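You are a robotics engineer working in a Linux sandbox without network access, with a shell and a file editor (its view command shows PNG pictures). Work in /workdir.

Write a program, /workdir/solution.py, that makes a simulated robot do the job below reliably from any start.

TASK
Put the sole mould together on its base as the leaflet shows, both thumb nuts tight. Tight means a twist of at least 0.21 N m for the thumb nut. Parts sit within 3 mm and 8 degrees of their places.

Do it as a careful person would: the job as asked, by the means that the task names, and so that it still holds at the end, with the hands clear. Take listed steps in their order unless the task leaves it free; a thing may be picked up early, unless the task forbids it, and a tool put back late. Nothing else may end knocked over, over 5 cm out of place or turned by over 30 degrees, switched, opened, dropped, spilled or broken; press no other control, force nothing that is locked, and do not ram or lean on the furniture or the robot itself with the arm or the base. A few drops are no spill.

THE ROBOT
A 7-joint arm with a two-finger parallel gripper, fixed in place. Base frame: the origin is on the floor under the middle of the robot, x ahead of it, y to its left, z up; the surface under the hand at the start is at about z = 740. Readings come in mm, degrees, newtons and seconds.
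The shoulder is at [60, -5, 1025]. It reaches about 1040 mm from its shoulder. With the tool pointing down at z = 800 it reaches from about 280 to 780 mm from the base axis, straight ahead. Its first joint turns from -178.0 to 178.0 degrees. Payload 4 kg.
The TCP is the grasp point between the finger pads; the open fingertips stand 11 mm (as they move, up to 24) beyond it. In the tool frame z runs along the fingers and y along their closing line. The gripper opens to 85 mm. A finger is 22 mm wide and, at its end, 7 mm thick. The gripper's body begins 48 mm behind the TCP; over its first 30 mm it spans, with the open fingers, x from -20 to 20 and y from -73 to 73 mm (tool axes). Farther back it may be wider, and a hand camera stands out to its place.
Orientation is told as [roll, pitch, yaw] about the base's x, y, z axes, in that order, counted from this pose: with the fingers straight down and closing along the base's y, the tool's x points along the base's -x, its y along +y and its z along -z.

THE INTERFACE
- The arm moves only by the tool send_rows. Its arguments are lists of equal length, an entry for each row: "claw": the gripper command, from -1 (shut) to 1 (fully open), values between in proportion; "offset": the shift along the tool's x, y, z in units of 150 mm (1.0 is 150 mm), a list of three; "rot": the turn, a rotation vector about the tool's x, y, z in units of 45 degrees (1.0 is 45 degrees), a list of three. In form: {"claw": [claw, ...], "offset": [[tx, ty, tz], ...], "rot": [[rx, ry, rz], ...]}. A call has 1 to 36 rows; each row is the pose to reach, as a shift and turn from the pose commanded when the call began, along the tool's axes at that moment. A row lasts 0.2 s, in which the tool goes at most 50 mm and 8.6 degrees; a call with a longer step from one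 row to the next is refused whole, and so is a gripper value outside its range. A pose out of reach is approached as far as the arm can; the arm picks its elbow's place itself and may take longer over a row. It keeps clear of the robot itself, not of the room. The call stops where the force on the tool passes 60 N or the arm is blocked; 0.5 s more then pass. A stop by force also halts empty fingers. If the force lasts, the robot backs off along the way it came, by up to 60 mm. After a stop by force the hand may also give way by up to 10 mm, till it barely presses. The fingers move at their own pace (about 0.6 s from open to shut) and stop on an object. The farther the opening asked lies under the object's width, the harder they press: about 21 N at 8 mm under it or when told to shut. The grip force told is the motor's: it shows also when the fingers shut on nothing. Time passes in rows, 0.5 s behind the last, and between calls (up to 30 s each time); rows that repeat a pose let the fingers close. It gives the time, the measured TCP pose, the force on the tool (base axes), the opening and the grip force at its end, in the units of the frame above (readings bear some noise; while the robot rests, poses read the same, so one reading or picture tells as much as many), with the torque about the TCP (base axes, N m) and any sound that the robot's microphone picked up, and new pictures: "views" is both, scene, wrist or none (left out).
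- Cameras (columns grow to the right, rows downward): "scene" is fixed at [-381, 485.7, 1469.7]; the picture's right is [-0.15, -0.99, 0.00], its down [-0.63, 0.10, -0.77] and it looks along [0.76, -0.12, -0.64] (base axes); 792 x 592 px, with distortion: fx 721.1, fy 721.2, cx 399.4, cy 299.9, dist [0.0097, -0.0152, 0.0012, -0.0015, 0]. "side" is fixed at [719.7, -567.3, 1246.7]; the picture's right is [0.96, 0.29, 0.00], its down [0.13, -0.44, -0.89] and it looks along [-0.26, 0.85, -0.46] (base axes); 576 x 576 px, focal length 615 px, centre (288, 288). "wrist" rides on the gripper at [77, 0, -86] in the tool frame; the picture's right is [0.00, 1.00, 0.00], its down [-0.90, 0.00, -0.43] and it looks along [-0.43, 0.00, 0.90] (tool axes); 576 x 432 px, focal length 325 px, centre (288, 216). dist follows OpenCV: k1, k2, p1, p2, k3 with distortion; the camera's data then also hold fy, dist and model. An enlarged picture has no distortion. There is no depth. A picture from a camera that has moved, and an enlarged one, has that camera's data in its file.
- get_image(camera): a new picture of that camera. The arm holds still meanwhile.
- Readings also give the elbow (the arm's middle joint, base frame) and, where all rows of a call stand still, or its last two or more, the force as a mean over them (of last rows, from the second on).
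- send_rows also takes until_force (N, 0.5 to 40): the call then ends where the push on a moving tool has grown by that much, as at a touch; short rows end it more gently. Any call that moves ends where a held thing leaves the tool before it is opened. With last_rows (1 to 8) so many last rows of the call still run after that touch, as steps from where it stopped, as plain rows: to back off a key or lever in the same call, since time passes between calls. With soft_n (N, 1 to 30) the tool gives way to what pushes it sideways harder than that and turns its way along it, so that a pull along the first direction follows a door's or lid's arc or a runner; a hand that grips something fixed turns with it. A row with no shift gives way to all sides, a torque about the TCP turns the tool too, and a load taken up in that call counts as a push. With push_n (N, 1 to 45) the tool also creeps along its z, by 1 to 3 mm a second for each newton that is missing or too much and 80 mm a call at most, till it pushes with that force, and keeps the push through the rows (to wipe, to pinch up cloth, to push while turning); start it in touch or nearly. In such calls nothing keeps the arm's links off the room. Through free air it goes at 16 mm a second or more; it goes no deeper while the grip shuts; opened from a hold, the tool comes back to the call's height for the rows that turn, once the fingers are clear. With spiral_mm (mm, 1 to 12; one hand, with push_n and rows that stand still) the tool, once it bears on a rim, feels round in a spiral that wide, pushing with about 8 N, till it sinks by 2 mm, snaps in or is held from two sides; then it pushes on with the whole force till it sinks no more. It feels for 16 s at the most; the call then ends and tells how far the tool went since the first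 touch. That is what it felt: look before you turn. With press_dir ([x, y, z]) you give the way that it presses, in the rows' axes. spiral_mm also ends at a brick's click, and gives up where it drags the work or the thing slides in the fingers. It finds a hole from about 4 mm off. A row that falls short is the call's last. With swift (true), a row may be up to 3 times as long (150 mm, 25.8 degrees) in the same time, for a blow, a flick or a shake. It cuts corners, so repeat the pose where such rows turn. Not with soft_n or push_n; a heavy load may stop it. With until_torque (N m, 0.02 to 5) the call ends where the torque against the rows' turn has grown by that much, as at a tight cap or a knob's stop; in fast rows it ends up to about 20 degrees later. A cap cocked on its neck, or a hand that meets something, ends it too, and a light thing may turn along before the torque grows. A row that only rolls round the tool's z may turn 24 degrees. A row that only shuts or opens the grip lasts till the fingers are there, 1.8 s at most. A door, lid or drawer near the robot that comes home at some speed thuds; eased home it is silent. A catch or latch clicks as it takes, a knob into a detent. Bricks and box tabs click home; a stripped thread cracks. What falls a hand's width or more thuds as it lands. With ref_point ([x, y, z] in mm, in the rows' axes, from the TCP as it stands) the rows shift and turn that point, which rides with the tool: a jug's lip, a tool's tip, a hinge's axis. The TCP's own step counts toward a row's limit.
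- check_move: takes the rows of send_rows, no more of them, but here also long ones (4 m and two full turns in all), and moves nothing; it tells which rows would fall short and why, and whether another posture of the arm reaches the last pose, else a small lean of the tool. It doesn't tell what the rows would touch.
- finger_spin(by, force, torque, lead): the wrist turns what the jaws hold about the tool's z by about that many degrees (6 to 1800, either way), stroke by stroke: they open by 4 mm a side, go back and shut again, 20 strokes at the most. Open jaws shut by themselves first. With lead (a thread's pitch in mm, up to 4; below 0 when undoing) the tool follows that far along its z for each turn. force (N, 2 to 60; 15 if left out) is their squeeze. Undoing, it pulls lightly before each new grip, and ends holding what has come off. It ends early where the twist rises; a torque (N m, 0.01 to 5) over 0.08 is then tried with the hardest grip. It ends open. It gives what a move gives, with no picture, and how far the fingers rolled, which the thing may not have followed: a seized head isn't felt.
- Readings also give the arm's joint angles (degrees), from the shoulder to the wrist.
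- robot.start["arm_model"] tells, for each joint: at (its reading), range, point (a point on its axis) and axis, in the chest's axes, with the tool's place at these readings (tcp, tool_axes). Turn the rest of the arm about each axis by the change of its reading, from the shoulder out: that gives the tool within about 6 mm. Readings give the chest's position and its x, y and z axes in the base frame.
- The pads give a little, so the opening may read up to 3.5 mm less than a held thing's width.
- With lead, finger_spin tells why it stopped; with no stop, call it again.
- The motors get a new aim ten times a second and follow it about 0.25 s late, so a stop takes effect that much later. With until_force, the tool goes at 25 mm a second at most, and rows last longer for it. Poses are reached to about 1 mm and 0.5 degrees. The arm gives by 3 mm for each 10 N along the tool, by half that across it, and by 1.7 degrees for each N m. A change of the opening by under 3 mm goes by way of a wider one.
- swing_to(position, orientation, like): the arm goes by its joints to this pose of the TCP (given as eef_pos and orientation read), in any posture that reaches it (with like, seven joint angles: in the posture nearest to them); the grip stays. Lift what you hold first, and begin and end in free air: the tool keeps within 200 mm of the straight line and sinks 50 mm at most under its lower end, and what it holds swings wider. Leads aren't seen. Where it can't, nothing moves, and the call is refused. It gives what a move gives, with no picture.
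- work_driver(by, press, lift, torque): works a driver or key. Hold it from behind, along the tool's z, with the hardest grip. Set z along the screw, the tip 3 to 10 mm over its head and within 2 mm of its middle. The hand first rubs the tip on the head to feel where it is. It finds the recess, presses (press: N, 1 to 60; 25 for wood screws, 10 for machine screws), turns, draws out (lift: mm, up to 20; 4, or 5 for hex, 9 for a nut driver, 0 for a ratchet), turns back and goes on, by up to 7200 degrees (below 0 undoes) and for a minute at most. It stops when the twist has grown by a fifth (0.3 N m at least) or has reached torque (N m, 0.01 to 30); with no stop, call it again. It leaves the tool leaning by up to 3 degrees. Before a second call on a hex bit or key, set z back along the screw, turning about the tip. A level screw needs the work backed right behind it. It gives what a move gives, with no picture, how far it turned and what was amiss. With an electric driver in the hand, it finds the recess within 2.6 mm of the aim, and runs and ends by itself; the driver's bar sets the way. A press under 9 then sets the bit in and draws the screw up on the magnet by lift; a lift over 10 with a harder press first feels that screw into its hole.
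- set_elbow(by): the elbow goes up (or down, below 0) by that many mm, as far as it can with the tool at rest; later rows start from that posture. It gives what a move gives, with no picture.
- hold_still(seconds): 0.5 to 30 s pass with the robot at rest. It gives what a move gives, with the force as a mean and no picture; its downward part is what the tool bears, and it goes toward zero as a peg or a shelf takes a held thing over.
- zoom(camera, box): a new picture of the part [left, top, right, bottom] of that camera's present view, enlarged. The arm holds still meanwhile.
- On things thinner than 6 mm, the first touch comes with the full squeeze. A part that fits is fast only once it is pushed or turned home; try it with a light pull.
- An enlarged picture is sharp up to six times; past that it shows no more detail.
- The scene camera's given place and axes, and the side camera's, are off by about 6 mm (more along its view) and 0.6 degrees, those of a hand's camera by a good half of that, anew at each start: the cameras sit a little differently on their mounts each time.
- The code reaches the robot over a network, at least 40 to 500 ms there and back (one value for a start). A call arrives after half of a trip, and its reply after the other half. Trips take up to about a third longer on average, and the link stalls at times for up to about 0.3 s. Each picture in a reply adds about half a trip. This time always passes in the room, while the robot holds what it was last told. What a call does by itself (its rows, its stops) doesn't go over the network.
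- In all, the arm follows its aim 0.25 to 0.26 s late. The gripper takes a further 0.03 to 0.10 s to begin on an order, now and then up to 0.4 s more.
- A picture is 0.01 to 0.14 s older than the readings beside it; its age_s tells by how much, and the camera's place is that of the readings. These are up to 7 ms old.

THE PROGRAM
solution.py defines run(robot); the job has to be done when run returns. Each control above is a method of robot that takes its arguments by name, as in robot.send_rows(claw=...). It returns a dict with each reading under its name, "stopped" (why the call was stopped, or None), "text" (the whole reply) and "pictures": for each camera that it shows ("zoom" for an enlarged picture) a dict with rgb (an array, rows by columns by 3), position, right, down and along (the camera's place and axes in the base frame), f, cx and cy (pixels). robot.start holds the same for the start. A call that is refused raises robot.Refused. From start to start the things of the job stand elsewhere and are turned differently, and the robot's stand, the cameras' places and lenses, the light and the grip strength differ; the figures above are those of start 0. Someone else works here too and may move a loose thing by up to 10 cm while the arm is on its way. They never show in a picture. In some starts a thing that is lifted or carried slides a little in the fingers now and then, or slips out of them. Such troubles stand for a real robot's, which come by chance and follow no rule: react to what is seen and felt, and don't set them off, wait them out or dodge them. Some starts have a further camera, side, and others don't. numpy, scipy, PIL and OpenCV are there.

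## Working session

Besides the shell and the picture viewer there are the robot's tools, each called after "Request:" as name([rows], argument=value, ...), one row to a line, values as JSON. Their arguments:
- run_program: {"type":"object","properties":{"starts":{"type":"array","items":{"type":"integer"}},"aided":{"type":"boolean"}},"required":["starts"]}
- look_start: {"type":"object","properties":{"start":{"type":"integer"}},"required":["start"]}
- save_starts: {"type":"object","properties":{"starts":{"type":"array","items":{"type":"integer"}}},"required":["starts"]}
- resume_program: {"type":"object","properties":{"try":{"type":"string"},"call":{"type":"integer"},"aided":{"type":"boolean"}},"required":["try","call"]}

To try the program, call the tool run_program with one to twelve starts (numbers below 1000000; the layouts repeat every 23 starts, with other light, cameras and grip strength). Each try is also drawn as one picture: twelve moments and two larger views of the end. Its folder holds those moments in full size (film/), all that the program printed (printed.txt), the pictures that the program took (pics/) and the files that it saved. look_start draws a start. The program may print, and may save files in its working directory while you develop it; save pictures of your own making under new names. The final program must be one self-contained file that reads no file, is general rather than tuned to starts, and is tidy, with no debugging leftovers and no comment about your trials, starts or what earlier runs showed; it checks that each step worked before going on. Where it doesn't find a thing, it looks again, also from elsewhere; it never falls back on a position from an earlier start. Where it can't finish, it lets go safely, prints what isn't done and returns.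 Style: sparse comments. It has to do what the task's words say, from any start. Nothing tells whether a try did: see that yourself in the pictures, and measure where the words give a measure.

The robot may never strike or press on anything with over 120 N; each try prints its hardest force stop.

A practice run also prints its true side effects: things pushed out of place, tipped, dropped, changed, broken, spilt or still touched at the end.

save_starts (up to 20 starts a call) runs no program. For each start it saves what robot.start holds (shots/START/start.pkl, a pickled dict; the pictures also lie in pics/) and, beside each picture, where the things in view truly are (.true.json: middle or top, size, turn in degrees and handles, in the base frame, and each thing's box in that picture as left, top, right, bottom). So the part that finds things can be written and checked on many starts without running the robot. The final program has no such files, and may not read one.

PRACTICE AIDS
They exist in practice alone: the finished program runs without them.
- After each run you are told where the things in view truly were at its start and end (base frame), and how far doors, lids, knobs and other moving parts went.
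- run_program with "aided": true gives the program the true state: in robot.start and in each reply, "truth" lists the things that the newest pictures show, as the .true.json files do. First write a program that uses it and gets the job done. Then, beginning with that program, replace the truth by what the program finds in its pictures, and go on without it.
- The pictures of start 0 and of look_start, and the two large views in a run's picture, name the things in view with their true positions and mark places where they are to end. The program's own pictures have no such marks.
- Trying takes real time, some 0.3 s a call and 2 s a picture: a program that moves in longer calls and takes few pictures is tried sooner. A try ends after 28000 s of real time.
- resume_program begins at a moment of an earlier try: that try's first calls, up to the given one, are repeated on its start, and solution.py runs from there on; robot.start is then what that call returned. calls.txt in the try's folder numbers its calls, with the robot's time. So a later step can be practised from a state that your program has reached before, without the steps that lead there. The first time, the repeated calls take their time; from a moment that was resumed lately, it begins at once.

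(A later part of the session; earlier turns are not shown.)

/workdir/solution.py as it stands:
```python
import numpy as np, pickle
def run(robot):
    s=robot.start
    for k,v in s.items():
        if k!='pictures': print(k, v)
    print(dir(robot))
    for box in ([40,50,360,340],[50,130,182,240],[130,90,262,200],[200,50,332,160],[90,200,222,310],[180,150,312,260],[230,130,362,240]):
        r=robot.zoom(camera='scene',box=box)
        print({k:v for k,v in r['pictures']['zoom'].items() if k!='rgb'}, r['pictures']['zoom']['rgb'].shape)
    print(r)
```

View /workdir/tmp/m0.png

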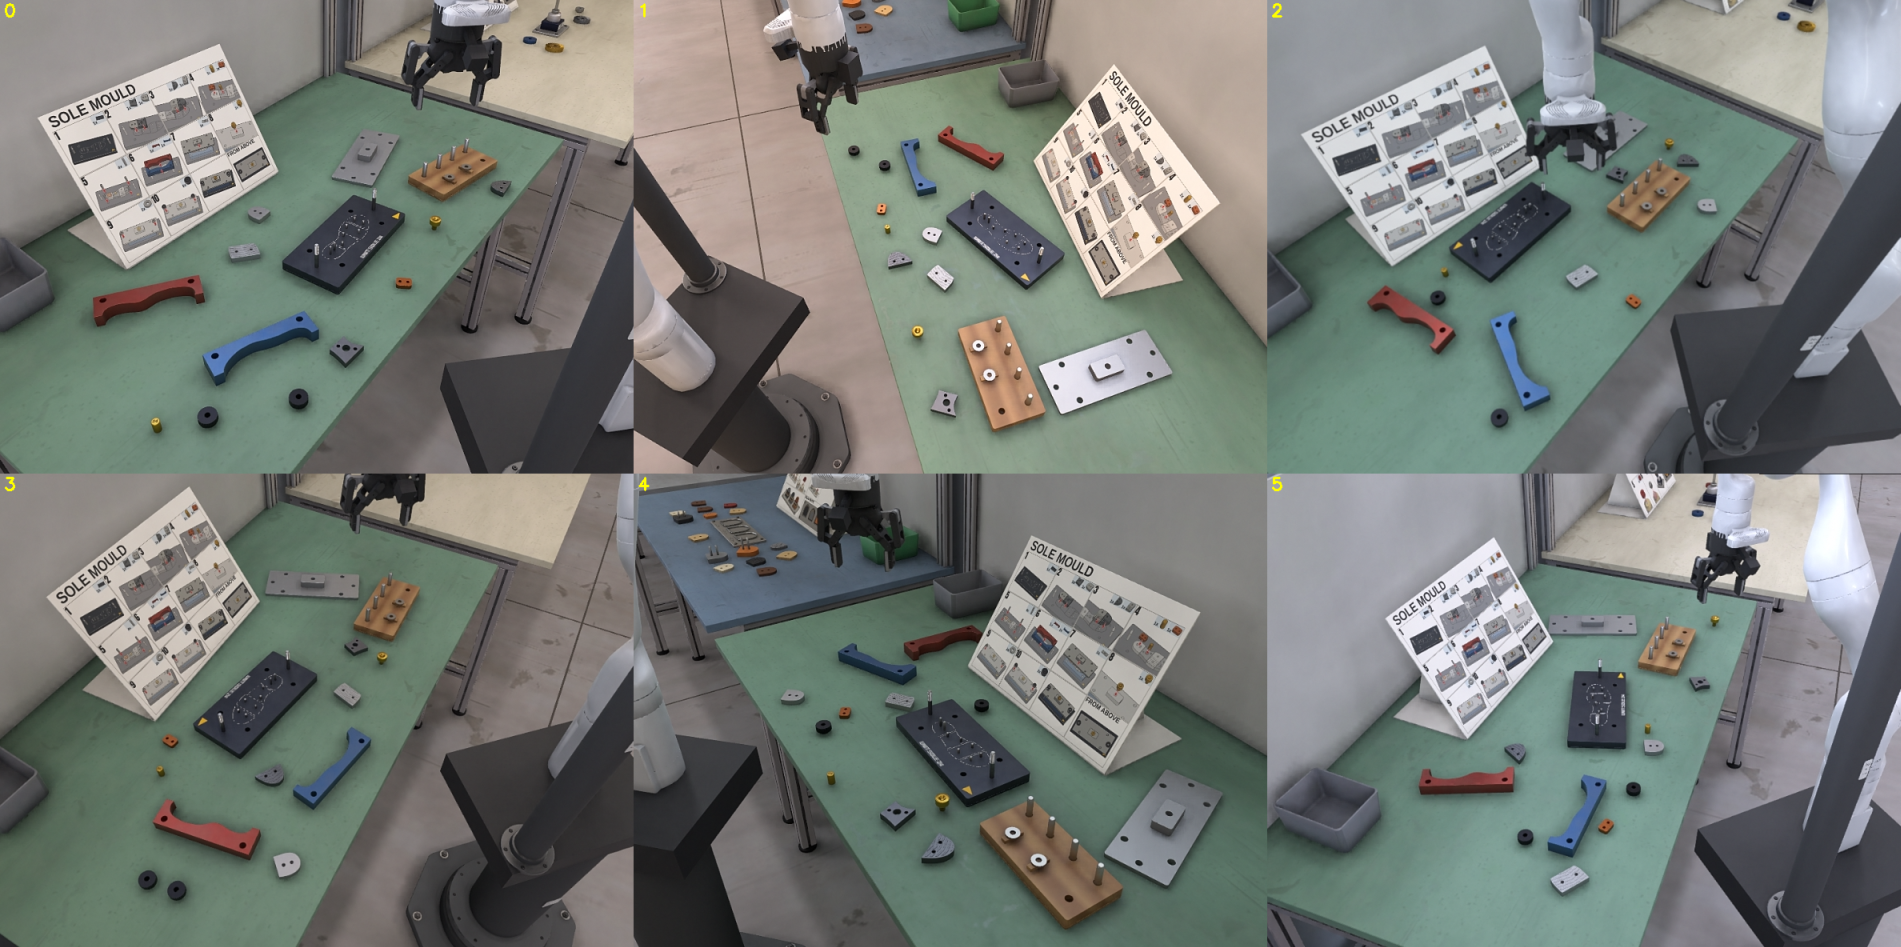

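View /workdir/tmp/m6.png

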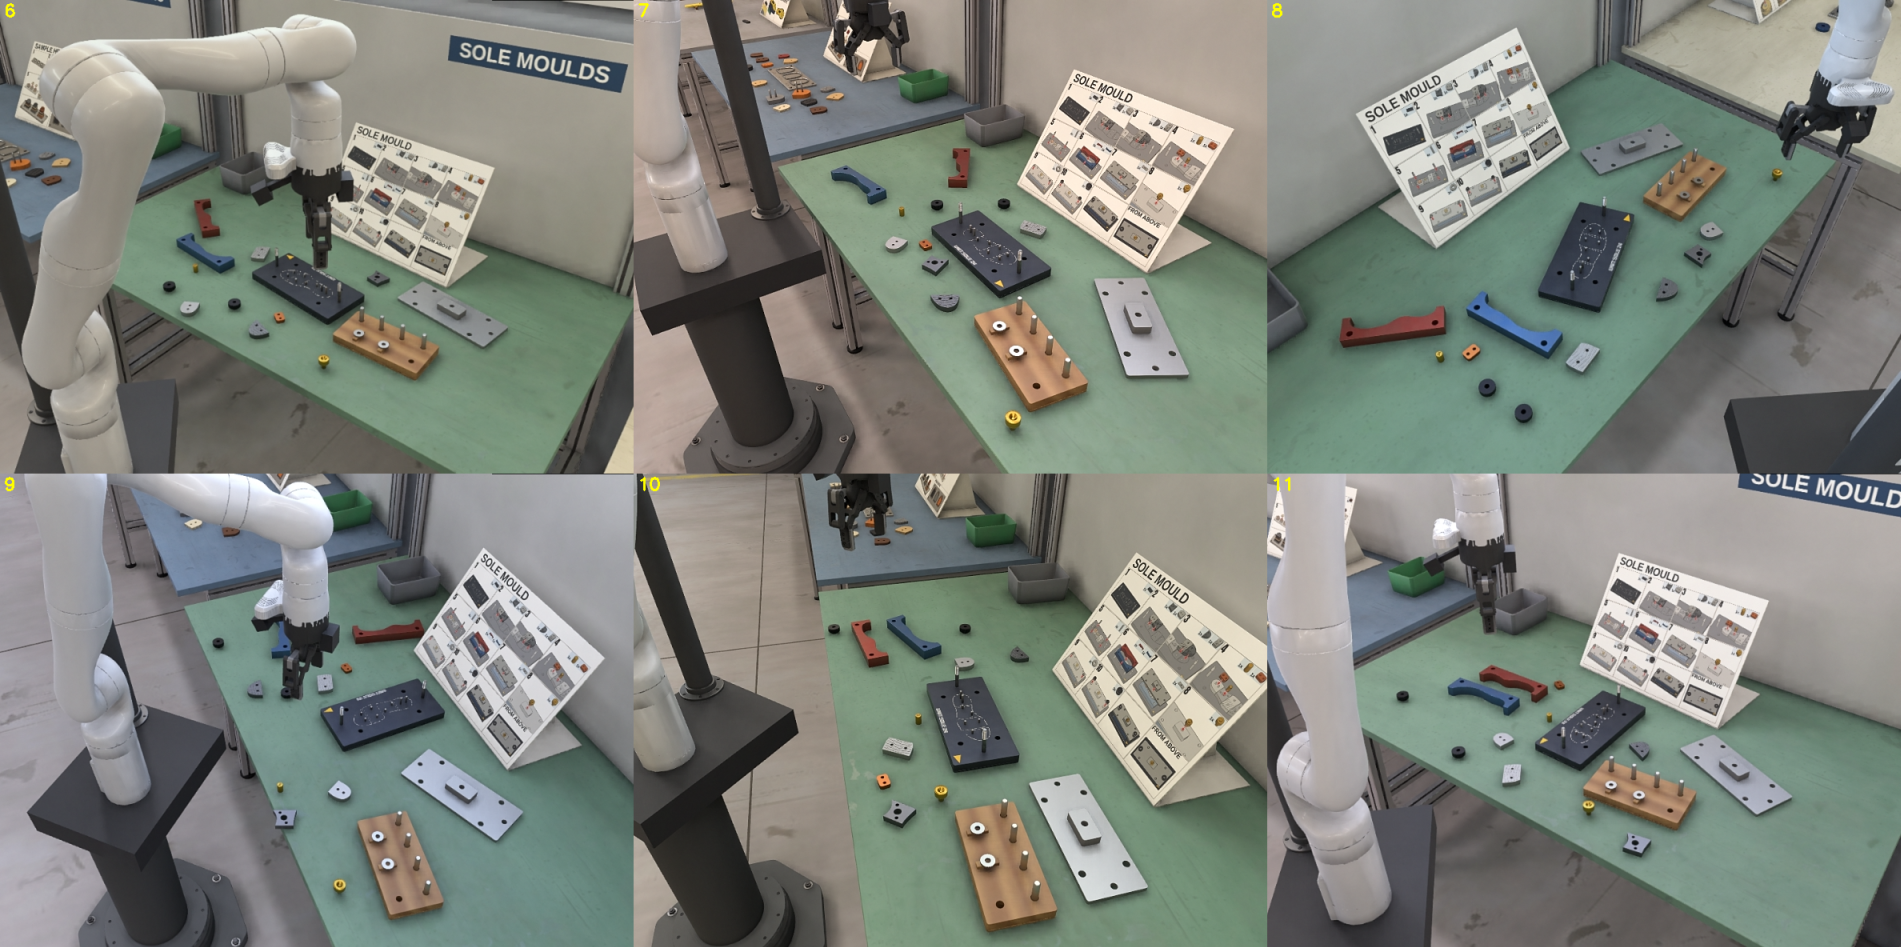

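View /workdir/tmp/m12.png

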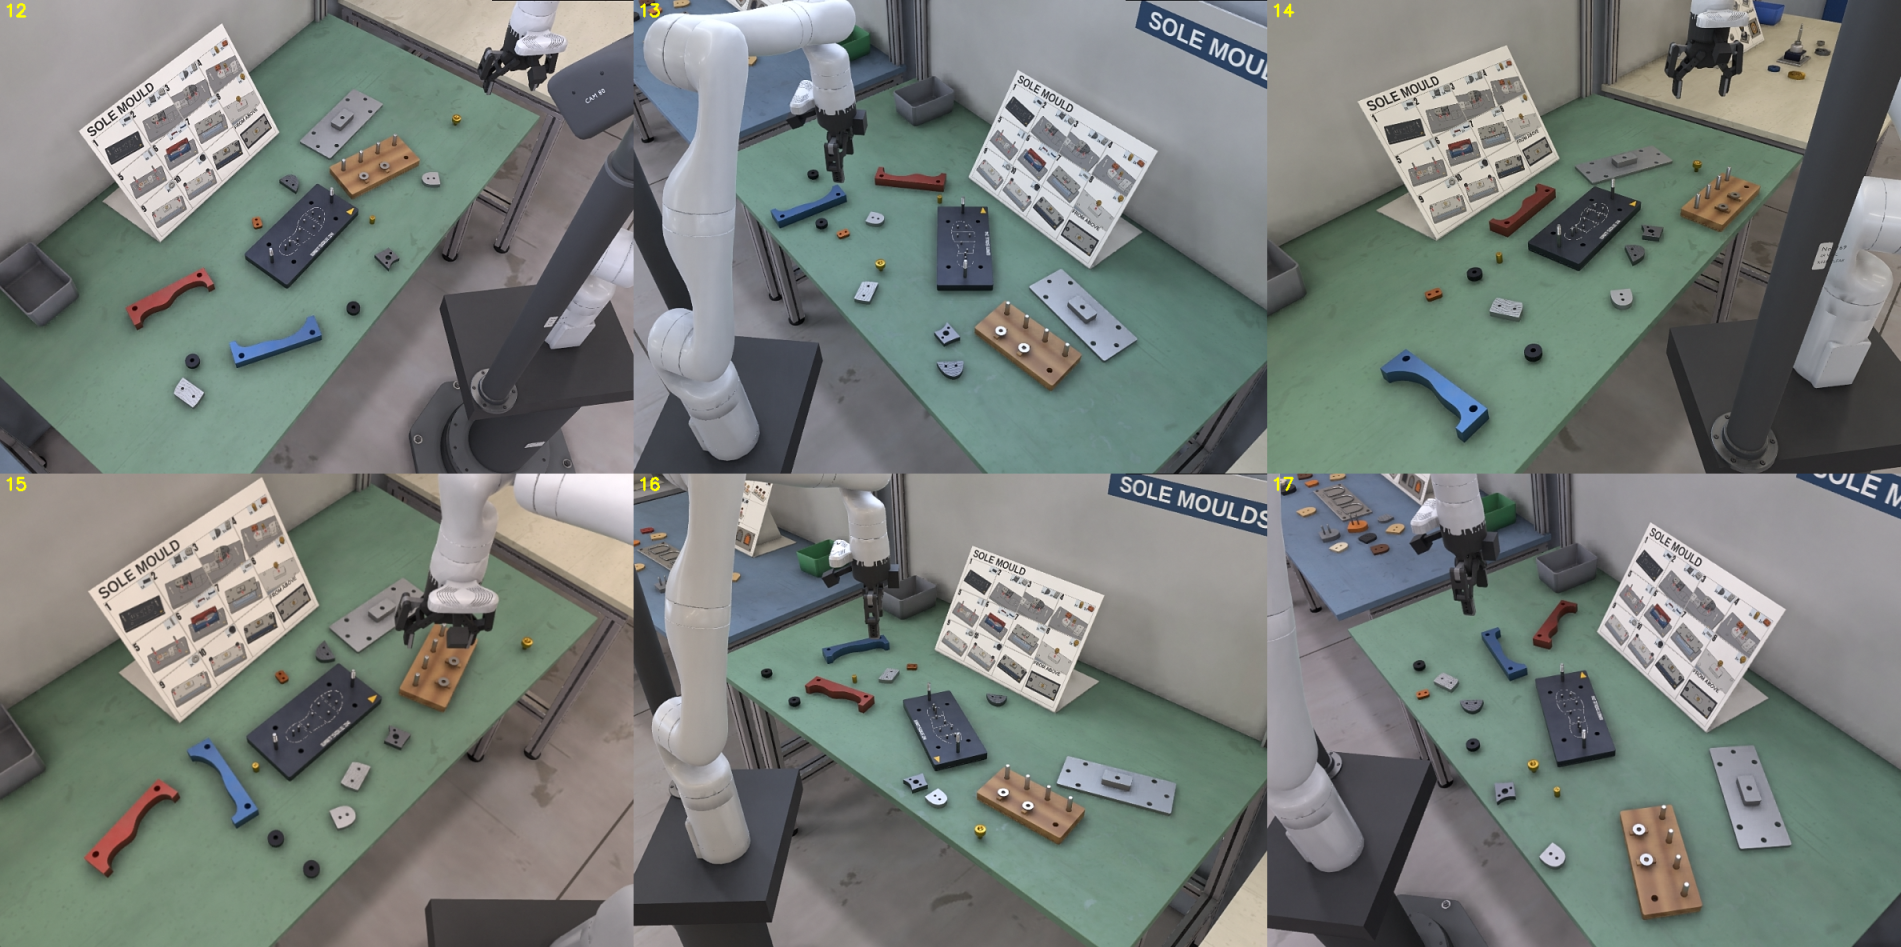

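```bash
cd /workdir; cat > tmp/tab.py <<'E'
import pickle, json, numpy as np, glob
np.set_printoptions(precision=1,suppress=True,linewidth=200)
for s in range(20):
    d=pickle.load(open(f'shots/{s}/start.pkl','rb'))
    th={}
    for f in glob.glob(f'shots/{s}/pics/*.true.json'):
        for t in json.load(open(f))['things']:
            th[(t['name'],tuple(t['centre']))]=t
    print(s,d['eef_pos'],d['orientation'],d['joint angles'],d['chest position'],list(d['pictures']),d['pictures']['scene']['position'],d['pictures']['wrist']['f'],d['pictures']['wrist']['rgb'].shape, [k for k in d['pictures']['wrist'] if k not in('rgb','position','right','down','along','f','cx','cy','age_s')])
    print('   ',' | '.join(f"{t['name'].split()[-1] if t['name'].split()[-1]!='insert' else t['name'].split()[0]} r{np.hypot(t['centre'][0]-60,t['centre'][1]):.0f} a{np.degrees(np.arctan2(t['centre'][1],t['centre'][0]-60)):.0f}" for t in th.values() if t['name']!='guide pin'), 'z',min(t['foot_top_z'][0] for t in th.values()))
    w=d['pictures']['wrist']
    print('    wrist',np.array(w['position'])-d['eef_pos'],np.round(w['along'],3).tolist(), sorted(set(t['name'] for t in th.values())-{'mould base','heel insert','waist insert','ball insert','toe insert','heel core','size plug','guide pin','side frame','mould lid','sprue bush','washer'}))
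E
python3 tmp/tab.py
```

```text
0 [426.5, 171.6, 1057.1] [0.0, 0.0, 0.0] [-0.7, 16.5, -34.3, 88.1, 9.4, 78.3, 145.6] [-0.1, 0.1, 1024.7] ['scene', 'wrist', 'side'] [-381.   485.7 1469.7] 324.9 (432, 576, 3) []
    base r519 a37 | heel r714 a42 | waist r394 a68 | ball r657 a51 | toe r552 a-6 | core r369 a39 | plug r653 a85 | frame r524 a71 | frame r744 a66 | lid r749 a16 | bush r453 a17 | washer r570 a6 z 740.0
    wrist [-76.6  -0.9  86.4] [0.431, -0.002, -0.902] []
1 [185.0, 420.9, 1079.3] [0.0, 0.0, 0.0] [74.4, 17.5, 1.5, 79.2, -0.5, 83.2, 107.1] [0.2, 0.0, 1024.9] ['scene', 'wrist', 'side'] [ 648.1 -123.8 1630.7] 324.9 (432, 576, 3) []
    base r684 a52 | heel r546 a60 | waist r488 a17 | ball r511 a48 | toe r451 a58 | core r511 a75 | plug r477 a68 | frame r668 a77 | frame r810 a73 | lid r785 a25 | bush r432 a34 | washer r545 a28 z 740.0
    wrist [-76.    0.7  86.5] [0.43, -0.001, -0.903] []
2 [325.0, 394.7, 1001.7] [0.0, 0.0, 0.0] [54.5, 24.8, -2.3, 83.0, 1.0, 72.2, 123.1] [-0.2, -0.1, 1024.9] ['scene', 'wrist', 'side'] [-306.5  437.  1582. ] 324.9 (432, 576, 3) []
    base r630 a56 | heel r381 a12 | waist r566 a28 | ball r438 a62 | toe r538 a9 | core r322 a64 | plug r707 a70 | frame r517 a86 | frame r733 a79 | lid r692 a24 | bush r598 a12 | washer r429 a31 z 740.0
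    wrist [-77.3   0.6  86.2] [0.431, -0.001, -0.902] []
3 [472.9, 267.8, 1065.2] [0.0, 0.0, 0.0] [22.1, 26.5, -18.2, 69.9, 8.0, 84.8, 140.8] [0.2, 0.0, 1024.7] ['scene', 'wrist', 'side'] [-297.9  617.7 1572.1] 324.9 (432, 576, 3) []
    base r633 a58 | heel r568 a93 | waist r519 a34 | ball r460 a50 | toe r573 a76 | core r781 a69 | plug r781 a74 | frame r457 a73 | frame r690 a84 | lid r750 a25 | bush r445 a34 | washer r513 a21 z 740.0
    wrist [-77.4   0.8  86.4] [0.43, -0.0, -0.903] []
4 [360.0, -286.4, 1024.6] [0.0, 0.0, 0.0] [-41.7, 15.8, 2.8, 91.9, -0.8, 72.3, -135.3] [0.0, 0.0, 1025.0] ['scene', 'wrist', 'side'] [-582.4 -657.4 1411.5] 324.9 (432, 576, 3) []
    base r515 a-71 | heel r289 a-27 | waist r427 a-92 | ball r449 a-50 | toe r516 a-98 | core r340 a-47 | plug r301 a-82 | frame r484 a-31 | frame r653 a-35 | lid r837 a-86 | bush r492 a-88 | washer r610 a-93 z 740.0
    wrist [-76.5  -1.   86.3] [0.431, -0.0, -0.903] []
5 [541.5, -48.2, 981.6] [0.0, -0.1, 0.0] [21.6, 30.8, 44.5, 84.9, -22.0, 73.2, -154.8] [-0.0, 0.2, 1024.8] ['scene', 'wrist', 'side'] [-462.1  718.3 1644.8] 324.9 (432, 576, 3) []
    base r547 a25 | heel r375 a29 | waist r484 a-3 | ball r486 a79 | toe r622 a46 | core r408 a64 | plug r418 a24 | frame r460 a62 | frame r688 a56 | lid r841 a6 | bush r733 a-17 | washer r591 a-1 z 740.0
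    wrist [-77.4  -0.9  86.5] [0.432, -0.001, -0.902] []
6 [425.6, 98.1, 1097.7] [0.0, 0.0, 0.0] [-36.5, 24.0, -76.7, 85.5, 23.4, 88.8, 140.4] [-0.0, -0.1, 1024.8] ['scene', 'wrist', 'side'] [ 314.6 -736.3 1621.1] 324.9 (432, 576, 3) []
    base r619 a50 | heel r448 a74 | waist r752 a41 | ball r706 a65 | toe r429 a52 | core r494 a49 | plug r604 a77 | frame r676 a77 | frame r857 a79 | lid r782 a26 | bush r447 a28 | washer r548 a29 z 740.0
    wrist [-76.8   1.   86.7] [0.43, -0.0, -0.903] []
7 [100.9, 406.1, 1079.7] [0.0, 0.0, 0.0] [81.4, 13.4, -3.5, 84.8, 0.8, 81.8, 95.1] [0.1, 0.0, 1024.6] ['scene', 'wrist', 'side'] [1083.3   -0.3 1387.3] 324.9 (432, 576, 3) []
    base r586 a59 | heel r393 a63 | waist r479 a54 | ball r693 a65 | toe r523 a41 | core r457 a62 | plug r426 a80 | frame r400 a105 | frame r650 a94 | lid r858 a44 | bush r728 a24 | washer r639 a36 z 740.0
    wrist [-76.3   0.2  86.5] [0.431, 0.0, -0.902] []
8 [456.6, 53.0, 1024.2] [0.0, 0.0, 0.0] [-36.1, 25.9, -64.2, 92.9, 23.9, 76.3, 148.4] [0.1, 0.0, 1024.8] ['scene', 'wrist', 'side'] [-277.6  503.8 1639.9] 324.9 (432, 576, 3) []
    base r610 a44 | heel r509 a19 | waist r465 a26 | ball r498 a67 | toe r435 a40 | core r689 a71 | plug r736 a73 | frame r639 a65 | frame r841 a70 | lid r824 a21 | bush r638 a-2 | washer r608 a20 z 740.0
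    wrist [-76.    0.8  86.6] [0.43, 0.002, -0.903] []
9 [391.2, 168.4, 1020.4] [0.0, 0.0, 0.0] [-4.1, 14.0, -38.5, 98.7, 9.2, 70.5, 143.4] [0.0, 0.0, 1024.7] ['scene', 'wrist', 'side'] [ 730.3 -591.4 1779.8] 324.9 (432, 576, 3) []
    base r573 a43 | heel r437 a20 | waist r334 a8 | ball r508 a60 | toe r373 a73 | core r585 a61 | plug r312 a21 | frame r574 a83 | frame r758 a64 | lid r679 a21 | bush r489 a-6 | washer r521 a7 z 740.0
    wrist [-75.9   0.4  86.1] [0.43, 0.0, -0.903] []
10 [265.0, 375.6, 1072.7] [0.0, 0.0, 0.0] [58.8, 16.2, -3.3, 82.4, 0.9, 81.4, 117.9] [-0.1, 0.2, 1024.7] ['scene', 'wrist', 'side'] [ 863.5 -347.3 1414. ] 324.9 (432, 576, 3) []
    base r565 a40 | heel r631 a59 | waist r461 a12 | ball r425 a32 | toe r757 a57 | core r412 a20 | plug r467 a42 | frame r595 a74 | frame r501 a80 | lid r755 a17 | bush r518 a18 | washer r597 a11 z 740.0
    wrist [-77.4  -0.8  86.2] [0.43, 0.002, -0.903] []
11 [305.8, 294.0, 1096.7] [0.0, 0.0, 0.0] [47.3, 9.8, -3.2, 86.3, 0.5, 83.9, 129.5] [0.1, -0.1, 1024.8] ['scene', 'wrist', 'side'] [ 315.8 -731.5 1599.8] 324.9 (432, 576, 3) []
    base r602 a42 | heel r464 a58 | waist r471 a6 | ball r377 a46 | toe r626 a30 | core r718 a56 | plug r579 a52 | frame r605 a70 | frame r676 a65 | lid r742 a17 | bush r424 a20 | washer r487 a22 z 740.0
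    wrist [-77.    0.9  86.6] [0.429, 0.001, -0.903] []
12 [456.1, 58.8, 1043.8] [0.0, 0.0, 0.0] [-35.3, 24.7, -64.1, 90.2, 22.5, 79.3, 148.9] [-0.1, -0.1, 1024.9] ['scene', 'wrist', 'side'] [-460.   564.5 1929.6] 324.9 (432, 576, 3) []
    base r576 a60 | heel r448 a23 | waist r379 a57 | ball r759 a94 | toe r674 a49 | core r687 a60 | plug r457 a47 | frame r581 a86 | frame r807 a78 | lid r722 a30 | bush r592 a7 | washer r543 a38 z 740.0
    wrist [-76.3  -0.7  85.8] [0.43, -0.0, -0.903] []
13 [190.1, 466.9, 1009.7] [0.0, 0.0, 0.0] [74.4, 25.6, 0.2, 80.0, -0.1, 74.3, 105.8] [0.1, -0.1, 1024.8] ['scene', 'wrist', 'side'] [ 489.8 -519.4 1808.2] 324.9 (432, 576, 3) []
    base r634 a54 | heel r604 a75 | waist r442 a36 | ball r395 a64 | toe r414 a25 | core r535 a81 | plug r734 a66 | frame r610 a91 | frame r770 a73 | lid r727 a28 | bush r469 a65 | washer r538 a29 z 740.0
    wrist [-76.4   0.9  86.4] [0.431, 0.0, -0.902] []
14 [537.3, 81.0, 1004.7] [0.0, 0.0, 0.0] [-21.3, 35.9, -55.0, 79.5, 29.3, 79.5, 146.3] [-0.0, -0.1, 1024.9] ['scene', 'wrist', 'side'] [-425.1  439.1 1395. ] 324.9 (432, 576, 3) []
    base r514 a38 | heel r335 a58 | waist r410 a27 | ball r519 a70 | toe r379 a38 | core r661 a69 | plug r593 a58 | frame r597 a89 | frame r656 a43 | lid r691 a16 | bush r613 a1 | washer r409 a3 z 740.0
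    wrist [-77.5  -0.5  86.4] [0.431, -0.0, -0.902] []
15 [501.1, 211.2, 1000.1] [0.0, 0.0, 0.0] [5.6, 30.4, -32.9, 79.6, 16.5, 74.9, 140.8] [0.0, 0.1, 1024.6] ['scene', 'wrist', 'side'] [-105.1  389.6 1703.4] 324.9 (432, 576, 3) []
    base r608 a42 | heel r433 a56 | waist r481 a32 | ball r467 a46 | toe r736 a33 | core r736 a41 | plug r622 a57 | frame r659 a62 | frame r759 a73 | lid r782 a20 | bush r642 a-4 | washer r548 a16 z 740.0
    wrist [-76.2   0.   86.3] [0.43, 0.001, -0.903] []
16 [345.1, 328.2, 1039.5] [0.0, 0.0, 0.0] [48.2, 18.0, -0.9, 86.1, 0.3, 75.9, 130.8] [0.1, 0.1, 1024.8] ['scene', 'wrist', 'side'] [ 477.8 -818.2 1673.5] 324.9 (432, 576, 3) []
    base r540 a39 | heel r420 a15 | waist r394 a23 | ball r634 a64 | toe r713 a39 | core r701 a61 | plug r583 a71 | frame r720 a75 | frame r506 a71 | lid r798 a10 | bush r488 a1 | washer r549 a10 z 740.0
    wrist [-77.4   1.1  86. ] [0.431, -0.001, -0.902] []
17 [262.9, 377.5, 1045.7] [0.0, 0.0, 0.0] [61.5, 16.9, 0.0, 86.4, 0.0, 76.7, 118.4] [0.1, -0.2, 1024.8] ['scene', 'wrist', 'side'] [ 569.3 -437.4 1614.8] 324.9 (432, 576, 3) []
    base r530 a44 | heel r394 a3 | waist r314 a29 | ball r450 a81 | toe r400 a69 | core r402 a87 | plug r409 a23 | frame r587 a72 | frame r749 a67 | lid r773 a15 | bush r385 a34 | washer r545 a9 z 740.0
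    wrist [-76.4  -0.9  86.5] [0.428, 0.0, -0.904] []
18 [355.0, 291.9, 1080.3] [0.1, 0.0, -0.1] [42.0, 14.3, -3.3, 83.5, 0.8, 82.1, 134.6] [-0.1, 0.1, 1024.8] ['scene', 'wrist', 'side'] [ 483.  -526.9 1900.2] 324.9 (432, 576, 3) []
    base r653 a41 | heel r396 a64 | waist r458 a13 | ball r461 a84 | toe r556 a77 | core r654 a81 | plug r525 a60 | frame r598 a70 | frame r719 a72 | lid r775 a17 | bush r652 a-1 | washer r559 a17 z 740.0
    wrist [-75.7   0.2  86.4] [0.431, 0.0, -0.902] []
19 [313.2, 336.6, 1059.4] [0.0, 0.0, 0.0] [51.5, 15.6, -1.9, 85.6, 0.5, 78.8, 126.6] [0.1, 0.1, 1024.7] ['scene', 'wrist', 'side'] [ 668.6  -91.3 1639.8] 324.9 (432, 576, 3) []
    base r689 a52 | heel r555 a67 | waist r447 a57 | ball r812 a64 | toe r608 a38 | core r728 a62 | plug r616 a74 | frame r775 a73 | frame r771 a87 | lid r755 a26 | bush r501 a49 | washer r543 a26 z 740.0
    wrist [-77.5   0.7  86.4] [0.43, 0.001, -0.903] []
```

```bash
cd /workdir; cat > tmp/studs.py <<'E'
import pickle, json, numpy as np, glob
np.set_printoptions(precision=1,suppress=True,linewidth=200)
for s in range(20):
    d=pickle.load(open(f'shots/{s}/start.pkl','rb'))
    th={}
    for f in glob.glob(f'shots/{s}/pics/*.true.json'):
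        for t in json.load(open(f))['things']:
            th[(t['name'],tuple(t['centre']))]=t
    out=[]
    for t in th.values():
        c=np.array(t['centre'][:2])-[60,0]; y=np.radians(t['yaw']); u=np.array([np.cos(y),np.sin(y)])
        rel=(t['yaw']-np.degrees(np.arctan2(c[1],c[0]))+180)%360-180
        if t['name']=='mould base': out.append(f"studs {np.linalg.norm(c+103*u):.0f} {np.linalg.norm(c-103*u):.0f} rel {rel:.0f}")
        elif np.linalg.norm(c)>715: out.append(f"{t['name']} r{np.linalg.norm(c):.0f} rel {rel:.0f}")
    print(s,' | '.join(out), d['arm_model']['point'][0], d['arm_model']['range'][0])
E
python3 tmp/studs.py
cat > tmp/k.py <<'E'
import pickle, numpy as np
from scipy.spatial.transform import Rotation as Ro
np.set_printoptions(precision=3,suppress=True,linewidth=200)
for s in (0,1,4):
    m=pickle.load(open(f'shots/{s}/start.pkl','rb'))['arm_model']
    P=np.array(m['point']);A=np.array(m['axis']);A/=np.linalg.norm(A,axis=1)[:,None]
    R=np.eye(3);t=np.zeros(3)
    for i in range(7):
        print(i,R@P[i]+t,R@A[i])
        Q=Ro.from_rotvec(A[i]*np.radians(-m['at'][i])).as_matrix()
        t=R@(P[i]-Q@P[i])+t;R=R@Q
    print(R@m['tcp']+t,R@np.array(m['tool_axes']).T)
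E
python3 tmp/k.py
```

```text
0 studs 547 510 rel -79 | side frame r744 rel -146 | mould lid r749 rel 134 [60.0, 0.0, -128.4] [-175.0, 175.0]
1 studs 718 665 rel -75 | side frame r810 rel 95 | mould lid r785 rel -161 [60.0, 0.0, -128.4] [-175.0, 175.0]
2 studs 658 618 rel 79 | side frame r733 rel 152 [60.0, 0.0, -128.4] [-175.0, 175.0]
3 studs 675 604 rel 70 | heel core r781 rel 151 | size plug r781 rel -18 | mould lid r750 rel -136 [60.0, 0.0, -128.4] [-175.0, 175.0]
4 studs 565 483 rel -66 | guide pin r738 rel -39 | mould lid r837 rel -119 [60.0, 0.0, -128.4] [-175.0, 175.0]
5 studs 615 491 rel -52 | guide pin r717 rel -40 | mould lid r841 rel -121 | sprue bush r733 rel 98 [60.0, 0.0, -128.4] [-175.0, 175.0]
6 studs 651 604 rel 77 | waist insert r752 rel -7 | side frame r857 rel 20 | mould lid r782 rel -80 [60.0, 0.0, -128.4] [-175.0, 175.0]
7 studs 645 540 rel -59 | guide pin r727 rel -44 | guide pin r765 rel -41 | mould lid r858 rel -76 | sprue bush r728 rel 93 [60.0, 0.0, -128.4] [-175.0, 175.0]
8 studs 657 576 rel -66 | size plug r736 rel -85 | guide pin r716 rel -55 | side frame r841 rel 25 | mould lid r824 rel -87 [60.0, 0.0, -128.4] [-175.0, 175.0]
9 studs 470 676 rel -176 | side frame r758 rel 147 [60.0, 0.0, -128.4] [-175.0, 175.0]
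10 studs 582 567 rel -86 | toe insert r757 rel 179 | mould lid r755 rel -63 [60.0, 0.0, -128.4] [-175.0, 175.0]
11 studs 499 705 rel -177 | heel core r718 rel -128 | mould lid r742 rel -85 [60.0, 0.0, -128.4] [-175.0, 175.0]
12 studs 558 612 rel -106 | ball insert r759 rel -136 | side frame r807 rel -143 | mould lid r722 rel 106 [60.0, 0.0, -128.4] [-175.0, 175.0]
13 studs 714 563 rel 42 | size plug r734 rel 76 | side frame r770 rel 104 | mould lid r727 rel 102 [60.0, 0.0, -128.4] [-175.0, 175.0]
14 studs 545 502 rel -78 [60.0, 0.0, -128.4] [-175.0, 175.0]
15 studs 621 612 rel -87 | toe insert r736 rel 82 | heel core r736 rel -7 | side frame r759 rel -107 | mould lid r782 rel -69 [60.0, 0.0, -128.4] [-175.0, 175.0]
16 studs 512 584 rel -111 | side frame r720 rel 128 | mould lid r798 rel -33 [60.0, 0.0, -128.4] [-175.0, 175.0]
17 studs 578 498 rel 67 | side frame r749 rel 8 | mould lid r773 rel 86 [60.0, 0.0, -128.4] [-175.0, 175.0]
18 studs 695 625 rel 70 | side frame r719 rel -107 | mould lid r775 rel -49 [60.0, 0.0, -128.4] [-175.0, 175.0]
19 studs 792 586 rel -4 | ball insert r812 rel 172 | heel core r728 rel 144 | side frame r775 rel 167 | side frame r771 rel -63 | mould lid r755 rel -79 [60.0, 0.0, -128.4] [-175.0, 175.0]
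0 [  60.     0.  -128.4] [0. 0. 1.]
1 [59.967 -5.401 -0.   ] [-0.  1.  0.]
2 [ 59.952 -11.765 210.402] [ 0. -0. -1.]
3 [ 59.958  -5.368 420.782] [-0.  1.  0.]
4 [ 59.947   0.994 629.249] [ 0.  0. -1.]
5 [ 59.939   1.075 735.165] [-0.  1.  0.]
6 [ 59.889   1.285 902.665] [ 0.  0. -1.]
[  59.781    1.249 1044.665] [[-1.  0. -0.]
 [-0. -1. -0.]
 [-0. -0.  1.]]
0 [  60.     0.  -128.4] [0. 0. 1.]
1 [60.051 -5.385 -0.   ] [-0.  1.  0.]
2 [ 59.987 -11.804 210.338] [-0.  0. -1.]
3 [ 59.994  -5.38  420.752] [-0.  1.  0.]
4 [ 60.029   1.034 629.192] [ 0. -0. -1.]
5 [ 59.97    1.211 735.13 ] [-0.  1.  0.]
6 [ 59.988   1.302 902.63 ] [ 0.  0. -1.]
[  59.978    1.297 1044.63 ] [[-1. -0. -0.]
 [ 0. -1. -0.]
 [-0. -0.  1.]]
0 [  60.     0.  -128.4] [0. 0. 1.]
1 [59.978 -5.381  0.   ] [-0.  1.  0.]
2 [ 59.993 -11.752 210.352] [ 0.  0. -1.]
3 [ 59.984  -5.383 420.785] [0. 1. 0.]
4 [ 60.045   0.97  629.185] [ 0. -0. -1.]
5 [ 59.979   1.131 735.141] [0. 1. 0.]
6 [ 59.935   1.337 902.641] [-0.  0. -1.]
[  59.925    1.319 1044.641] [[-1. -0.  0.]
 [ 0. -1. -0.]
 [ 0. -0.  1.]]
```

```bash
mkdir -p /workdir/dev; cd /workdir; cat > dev/x0.py <<'E'
import numpy as np, pickle, time, os
from scipy.spatial.transform import Rotation as Ro
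np.set_printoptions(precision=2,suppress=True,linewidth=200)
R0=np.diag([-1.,1,-1])
def rz(d): return Ro.from_euler('z',d,degrees=True).as_matrix()
def ry(d): return Ro.from_euler('y',d,degrees=True).as_matrix()
def tool(yaw,tilt=0): return rz(yaw)@R0@ry(tilt)
class Arm:
    def __init__(s,robot):
        s.r=robot; s.claw=1.; s.take(robot.start); s.log=[]
    def take(s,r):
        if 'eef_pos' in r:
            s.last=r; s.p=np.array(r['eef_pos'],float); s.R=Ro.from_euler('xyz',r['orientation'],degrees=True).as_matrix()@R0
        return r
    def go(s,p,R=None,claw=None,step=45,ang=8,hold=1,**kw):
        R=s.R if R is None else R
        if claw is not None: s.claw=claw
        d=s.R.T@(np.array(p,float)-s.p); w=Ro.from_matrix(s.R.T@R).as_rotvec(degrees=True)
        n=max(1,int(np.ceil(max(np.linalg.norm(d)/step,np.linalg.norm(w)/ang))))
        if n>33:
            s.go(s.p+(np.array(p)-s.p)/2,s.R@Ro.from_rotvec(w/2,degrees=True).as_matrix(),None,step,ang,0,**kw)
            return s.go(p,R,None,step,ang,hold,**kw)
        f=list(np.arange(1,n+1)/n)+[1]*hold
        kw.setdefault('views','none')
        return s.take(s.r.send_rows(claw=[s.claw]*len(f),offset=[(d*k/150).tolist() for k in f],rot=[(w*k/45).tolist() for k in f],**kw))
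    def show(s,tag=''):
        r=s.last
        print(tag,r['t'],r['eef_pos'],r['orientation'],'F',r['contact_force'],'T',r['wrist_torque'],'w',r['gripper_width'],r['grip_force'],'J',r['joint angles'],r['stopped'])
    def snap(s,tag,box=None,cam='wrist'):
        r=s.r.zoom(camera=cam,box=[int(b) for b in box]) if box is not None else s.r.get_image(camera=cam)
        pic=list(r['pictures'].values())[0]
        s.log.append(dict(tag=tag,pic=pic,p=s.p.copy(),R=s.R.copy(),J=s.last['joint angles'],truth=r.get('truth'),w=s.last['gripper_width']))
        return pic
    def save(s):
        pickle.dump(s.log,open('log.pkl','wb'))
def proj(pic,X):
    d=np.asarray(X,float)-pic['position']
    return np.stack([pic['cx']+pic['f']*(d@pic['right'])/(d@pic['along']),pic['cy']+pic['f']*(d@pic['down'])/(d@pic['along'])],-1)
def wristcam(p,R):
    return dict(position=p+R@[77,0,-86],right=R@[0,1,0],down=R@[-.9024,0,-.4309],along=R@[-.4309,0,.9024],f=324.9,cx=288,cy=216)
E
cat > dev/e1.py <<'E'
def run(robot):
    print(os.getcwd())
    a=Arm(robot); T=robot.start['truth']
    things=[(t['name'],np.array(t['centre']),t['size'],t['yaw']) for t in T if t['name']!='guide pin']
    things+= [('rack',np.array([680,35,765.]),[200,100,50],0),('nuts',np.array([115,500,750.]),[160,100,20],0)]
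    things.sort(key=lambda t:np.arctan2(t[1][1],t[1][0]-60))
    az=np.degrees(np.arctan2(a.p[1],a.p[0]-60))
    a.go(a.p,tool(az+90)); a.show()
    a.go(a.p,tool(az+180)); a.show()
    for name,c,size,yaw in things:
        az=np.degrees(np.arctan2(c[1],c[0]-60))
        dist=max(190,size[0]*0.95)
        R=tool(az+180,25.5)
        p=c+[0,0,dist]-R@[77,0,-86]
        t0=time.time()
        a.go([a.p[0],a.p[1],max(a.p[2],p[2],900)])
        a.go([p[0],p[1],a.p[2]],R); a.go(p,R); a.show(name); print(p, R[:,2], time.time()-t0)
        a.go(p,R); a.show(name)
        pic=a.snap(name); print(a.R.T@(pic['position']-a.p), a.R.T@pic['along'], time.time()-t0)
        uv=proj(pic,c); h=max(36,max(size[:2])*.75*325/dist)
        if h<150: a.snap(name+' z',[uv[0]-h*4/3,uv[1]-h,uv[0]+h*4/3,uv[1]+h])
        else:
            for du in (-96,96):
                for dv in (-72,72): a.snap(name+' z',[288+du-110,216+dv-82,288+du+110,216+dv+82])
    a.save()
E
cat dev/x0.py dev/e1.py > solution.py
```

```text
(no output)
```

Request:
run_program(starts=[0], aided=true)

```text
start 0: the program crashed; ended at 9 s after 8 calls; force stops 0; side effects: none; picture: runs/003_start0/film.png
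truly, at the start (base frame, mm): mould base middle [472.0, 315.0, 776.0], turned -42.0 degrees; heel insert middle [589.0, 480.0, 746.0], turned -133.0 degrees; waist insert middle [208.0, 365.0, 746.0], turned -139.0 degrees; ball insert middle [471.0, 513.0, 746.0], turned -175.0 degrees; toe insert middle [609.0, -53.0, 746.0], turned 49.0 degrees; heel core middle [345.0, 234.0, 744.0], turned 76.0 degrees; size plug middle [114.0, 651.0, 750.0], turned -97.0 degrees; guide pin middle [655.0, 107.0, 769.0], turned -56.0 degrees; guide pin middle [683.0, 66.0, 769.0], turned -56.0 degrees; guide pin middle [711.0, 24.0, 769.0], turned -56.0 degrees; guide pin middle [739.0, -17.0, 769.0], turned -56.0 degrees; side frame middle [231.0, 495.0, 752.0], turned 112.0 degrees; side frame middle [364.0, 679.0, 752.0], turned -80.0 degrees; mould lid middle [780.0, 207.0, 752.0], turned 150.0 degrees; sprue bush middle [493.0, 132.0, 753.0], turned 55.0 degrees; washer middle [627.0, 58.0, 769.0], turned -56.0 degrees
truly, at the end (base frame, mm): mould base middle [472.0, 315.0, 776.0], turned -42.0 degrees; heel insert middle [589.0, 480.0, 746.0], turned -133.0 degrees; waist insert middle [208.0, 365.0, 746.0], turned -139.0 degrees; ball insert middle [471.0, 513.0, 746.0], turned -175.0 degrees; toe insert middle [609.0, -53.0, 746.0], turned 49.0 degrees; heel core middle [345.0, 234.0, 744.0], turned 76.0 degrees; size plug middle [114.0, 651.0, 750.0], turned -97.0 degrees; guide pin middle [655.0, 107.0, 769.0], turned -56.0 degrees; guide pin middle [683.0, 66.0, 769.0], turned -56.0 degrees; guide pin middle [711.0, 24.0, 769.0], turned -56.0 degrees; guide pin middle [739.0, -17.0, 769.0], turned -56.0 degrees; side frame middle [231.0, 495.0, 752.0],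 turned 112.0 degrees; side frame middle [364.0, 679.0, 752.0], turned -80.0 degrees; mould lid middle [780.0, 207.0, 752.0], turned 150.0 degrees; sprue bush middle [493.0, 132.0, 753.0], turned 55.0 degrees; washer middle [627.0, 58.0, 769.0], turned -56.0 degrees
/workdir/runs/003_start0
 3.2 [424.3, 172.0, 1056.1] [0.0, -0.2, 84.0] F [-0.2, 0.2, -0.2] T [-0.02, -0.04, 0.01] w 85.3 0.0 J [-13.9, 63.9, -120.1, 88.2, 61.3, 117.4, 175.4] None
 4.1 [423.4, 172.4, 1055.5] [-0.3, -0.1, 84.3] F [-0.5, -0.5, 0.3] T [0.0, -0.02, -0.01] w 85.3 0.0 J [-13.9, 63.8, -120.0, 88.6, 61.4, 117.3, 175.4] None
toe insert 7.1 [423.0, 171.1, 1053.6] [-0.8, 0.0, 84.8] F [-0.1, -0.2, 0.3] T [-0.01, 0.01, -0.01] w 85.3 0.1 J [-14.1, 63.9, -120.2, 89.4, 61.6, 117.1, 175.6] None
[576.68 -49.88 825.23] [ 0.43 -0.04 -0.9 ] 3.2770655155181885
toe insert 8.1 [423.0, 171.0, 1052.5] [-0.8, 0.0, 84.8] F [0.6, -0.8, 0.9] T [0.01, -0.02, 0.0] w 85.3 0.1 J [-14.2, 64.0, -120.1, 89.6, 61.6, 117.0, 175.5] None
[ 78.02  -0.07 -86.11] [-0.43 -0.    0.9 ] 5.355612277984619
Traceback (most recent call last):
  File "solution.py", line 61, in run
    if h<150: a.snap(name+' z',[uv[0]-h*4/3,uv[1]-h,uv[0]+h*4/3,uv[1]+h])
              ~~~~~~^^^^^^^^^^^^^^^^^^^^^^^^^^^^^^^^^^^^^^^^^^^^^^^^^^^^^
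  File "solution.py", line 30, in snap
    r=s.r.zoom(camera=cam,box=[int(b) for b in box]) if box is not None else s.r.get_image(camera=cam)
      ~~~~~~~~^^^^^^^^^^^^^^^^^^^^^^^^^^^^^^^^^^^^^^
Refused: -20 is not a number from 0 to 576
```

```bash
cd /workdir; python3 - <<'E'
s=open('dev/x0.py').read()
s=s.replace("    def show(s,tag=''):","""    def rows(s,poses,claw=None,**kw):
        if claw is not None: s.claw=claw
        kw.setdefault('views','none')
        for i in range(0,len(poses),30):
            part=poses[i:i+30]; part=part+[part[-1]]
            off=[(s.R.T@(p-s.p)/150).tolist() for p,R in part]
            rot=[(Ro.from_matrix(s.R.T@R).as_rotvec(degrees=True)/45).tolist() for p,R in part]
            r=s.take(s.r.send_rows(claw=[s.claw]*len(part),offset=off,rot=rot,**kw))
        return r
    def travel(s,p,R,claw=None):
        def split(p,R,near):
            az=np.degrees(np.arctan2(p[1],p[0]-60)); z=R[:,2]
            ax=np.cross([0,0,-1],z); n=np.linalg.norm(ax)
            lean=ax*(np.arcsin(min(n,1))/n if n>1e-9 else 1)
            U=Ro.from_rotvec(-lean).as_matrix()@R
            yaw=np.degrees(np.arctan2(-U[0,1],U[1,1]))
            roll=(yaw-az+180-near+180)%360-180+near
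            return np.array([np.hypot(p[0]-60,p[1]),az,p[2],roll,*(rz(-az)@lean)])
        def join(v):
            Z=rz(v[1])
            return Z@[v[0],0,v[2]]+[60,0,0], Ro.from_rotvec(Z@v[4:]).as_matrix()@tool(v[3]+v[1]-180)
        a=split(s.p,s.R,s.last['joint angles'][6]); b=split(np.array(p,float),R,0)
        for n in range(1,200):
            P=[join(a+(b-a)*k/n) for k in range(n+1)]
            if all(np.linalg.norm(u[0]-v[0])<45 and Ro.from_matrix(u[1].T@v[1]).magnitude()<np.radians(8) for u,v in zip(P,P[1:])): break
        return s.rows(P[1:],claw)
    def show(s,tag=''):""")
open('dev/x0.py','w').write(s)
s=open('dev/e1.py').read()
s=s.replace("""    a.go(a.p,tool(az+90)); a.show()
    a.go(a.p,tool(az+180)); a.show()
""","""    a.travel(a.p,tool(az+180)); a.show()
""").replace("a.go([p[0],p[1],a.p[2]],R); a.go(p,R)","a.travel([p[0],p[1],a.p[2]],R); a.go(p,R)")
open('dev/e1.py','w').write(s)
E
cat dev/x0.py dev/e1.py > solution.py
```

```text
(no output)
```

Request:
run_program(starts=[0], aided=true)

```text
start 0: the program ran to its end; ended at 106 s after 103 calls; force stops 0; side effects: none; picture: runs/004_start0/film.png
truly, at the start (base frame, mm): mould base middle [472.0, 315.0, 776.0], turned -42.0 degrees; heel insert middle [589.0, 480.0, 746.0], turned -133.0 degrees; waist insert middle [208.0, 365.0, 746.0], turned -139.0 degrees; ball insert middle [471.0, 513.0, 746.0], turned -175.0 degrees; toe insert middle [609.0, -53.0, 746.0], turned 49.0 degrees; heel core middle [345.0, 234.0, 744.0], turned 76.0 degrees; size plug middle [114.0, 651.0, 750.0], turned -97.0 degrees; guide pin middle [655.0, 107.0, 769.0], turned -56.0 degrees; guide pin middle [683.0, 66.0, 769.0], turned -56.0 degrees; guide pin middle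 [711.0, 24.0, 769.0], turned -56.0 degrees; guide pin middle [739.0, -17.0, 769.0], turned -56.0 degrees; side frame middle [231.0, 495.0, 752.0], turned 112.0 degrees; side frame middle [364.0, 679.0, 752.0], turned -80.0 degrees; mould lid middle [780.0, 207.0, 752.0], turned 150.0 degrees; sprue bush middle [493.0, 132.0, 753.0], turned 55.0 degrees; washer middle [627.0, 58.0, 769.0], turned -56.0 degrees
truly, at the end (base frame, mm): mould base middle [472.0, 315.0, 776.0], turned -42.0 degrees; heel insert middle [589.0, 480.0, 746.0], turned -133.0 degrees; waist insert middle [208.0, 365.0, 746.0], turned -139.0 degrees; ball insert middle [471.0, 513.0, 746.0], turned -175.0 degrees; toe insert middle [609.0, -53.0, 746.0], turned 49.0 degrees; heel core middle [345.0, 234.0, 744.0], turned 76.0 degrees; size plug middle [114.0, 651.0, 750.0], turned -97.0 degrees; guide pin middle [655.0, 107.0, 769.0], turned -56.0 degrees; guide pin middle [683.0, 66.0, 769.0], turned -56.0 degrees; guide pin middle [711.0, 24.0, 769.0], turned -56.0 degrees; guide pin middle [739.0, -17.0, 769.0], turned -56.0 degrees; side frame middle [231.0, 495.0, 752.0], turned 112.0 degrees; side frame middle [364.0, 679.0, 752.0], turned -80.0 degrees; mould lid middle [780.0, 207.0, 752.0], turned 150.0 degrees; sprue bush middle [493.0, 132.0, 753.0], turned 55.0 degrees; washer middle [627.0, 58.0, 769.0], turned -56.0 degrees
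3] [ 0.27  0.34 -0.9 ] 2.89487624168396
ball insert 69.6 [450.7, 487.5, 825.4] [0.0, 25.5, -128.9] F [-0.3, 0.1, -1.3] T [0.02, 0.03, 0.03] w 85.3 0.0 J [15.2, 66.5, -72.0, 94.4, 90.1, 57.3, -61.2] None
[ 76.67   0.43 -86.52] [-0.43  0.    0.9 ] 4.4449357986450195
side frame 75.1 [350.7, 647.3, 831.2] [-0.1, 25.6, -114.4] F [0.2, 0.1, -0.2] T [-0.02, 0.01, 0.01] w 85.3 0.1 J [36.5, 71.7, -72.9, 74.7, 86.2, 60.6, -47.2] None
[350.73 649.36 831.23] [ 0.18  0.39 -0.9 ] 2.977708101272583
side frame 76.2 [350.5, 650.0, 830.2] [-0.1, 25.6, -113.9] F [-0.2, -0.5, 0.4] T [0.01, 0.01, -0.02] w 85.3 0.1 J [36.7, 71.9, -72.9, 74.1, 86.1, 60.5, -46.3] None
[ 76.17   0.36 -86.81] [-0.43  0.    0.9 ] 4.497461318969727
waist insert 83.3 [195.5, 334.2, 828.7] [-0.3, 25.4, -112.2] F [0.6, 0.3, -0.7] T [-0.05, -0.01, -0.01] w 85.3 0.2 J [17.7, 54.1, -80.4, 143.6, 103.7, 57.8, -102.0] None
[195.8  334.9  825.23] [ 0.16  0.4  -0.9 ] 3.1089441776275635
waist insert 84.4 [196.2, 335.9, 824.7] [0.3, 25.5, -112.0] F [-0.4, 0.4, -0.4] T [0.01, -0.03, -0.02] w 85.3 0.2 J [19.0, 54.6, -79.3, 143.6, 104.7, 58.7, -103.0] None
[ 76.19   0.27 -86.75] [-0.43  0.    0.9 ] 5.30298113822937
side frame 89.3 [218.6, 462.7, 832.4] [-0.2, 25.5, -108.8] F [0.2, -1.1, 0.0] T [0.01, -0.02, 0.0] w 85.3 0.1 J [25.8, 58.4, -75.0, 120.8, 96.2, 54.9, -80.6] None
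[220.4  464.3  831.23] [ 0.14  0.41 -0.9 ] 2.109698534011841
side frame 90.5 [220.4, 465.0, 830.9] [0.3, 25.6, -109.1] F [-0.3, -0.3, -0.5] T [0.0, -0.01, 0.0] w 85.3 0.2 J [26.5, 58.4, -74.4, 120.4, 96.6, 55.4, -81.3] None
[ 76.18   0.53 -86.69] [-0.43  0.    0.9 ] 4.336941957473755
nuts 96.4 [111.2, 468.6, 829.9] [-0.1, 25.3, -96.3] F [-0.1, 0.1, -0.5] T [-0.02, 0.0, 0.01] w 85.3 0.1 J [37.8, 57.8, -75.3, 124.0, 97.4, 55.2, -83.7] None
[111.45 467.72 829.23] [ 0.05  0.43 -0.9 ] 2.034306526184082
nuts 97.5 [112.2, 467.5, 830.3] [-0.1, 25.4, -96.3] F [0.1, -0.4, 0.3] T [0.01, 0.01, 0.01] w 85.3 0.1 J [37.6, 57.7, -75.3, 124.2, 97.5, 55.2, -83.7] None
[ 76.08  -0.02 -86.53] [-0.43  0.    0.9 ] 4.300406455993652
size plug 103.6 [108.4, 617.6, 830.5] [0.0, 25.5, -94.8] F [0.1, 0.3, 0.4] T [-0.03, 0.0, -0.01] w 85.3 0.1 J [49.1, 65.2, -71.6, 95.5, 89.3, 56.6, -61.7] None
[111.32 618.64 829.23] [ 0.04  0.43 -0.9 ] 2.8977599143981934
size plug 104.8 [111.2, 618.9, 828.4] [0.0, 25.5, -94.8] F [0.0, 1.0, -0.6] T [0.01, 0.0, 0.02] w 85.3 0.2 J [48.9, 65.5, -71.4, 95.2, 89.4, 56.4, -61.4] None
[ 75.93   0.29 -86.65] [-0.43  0.    0.9 ] 4.579949855804443
```

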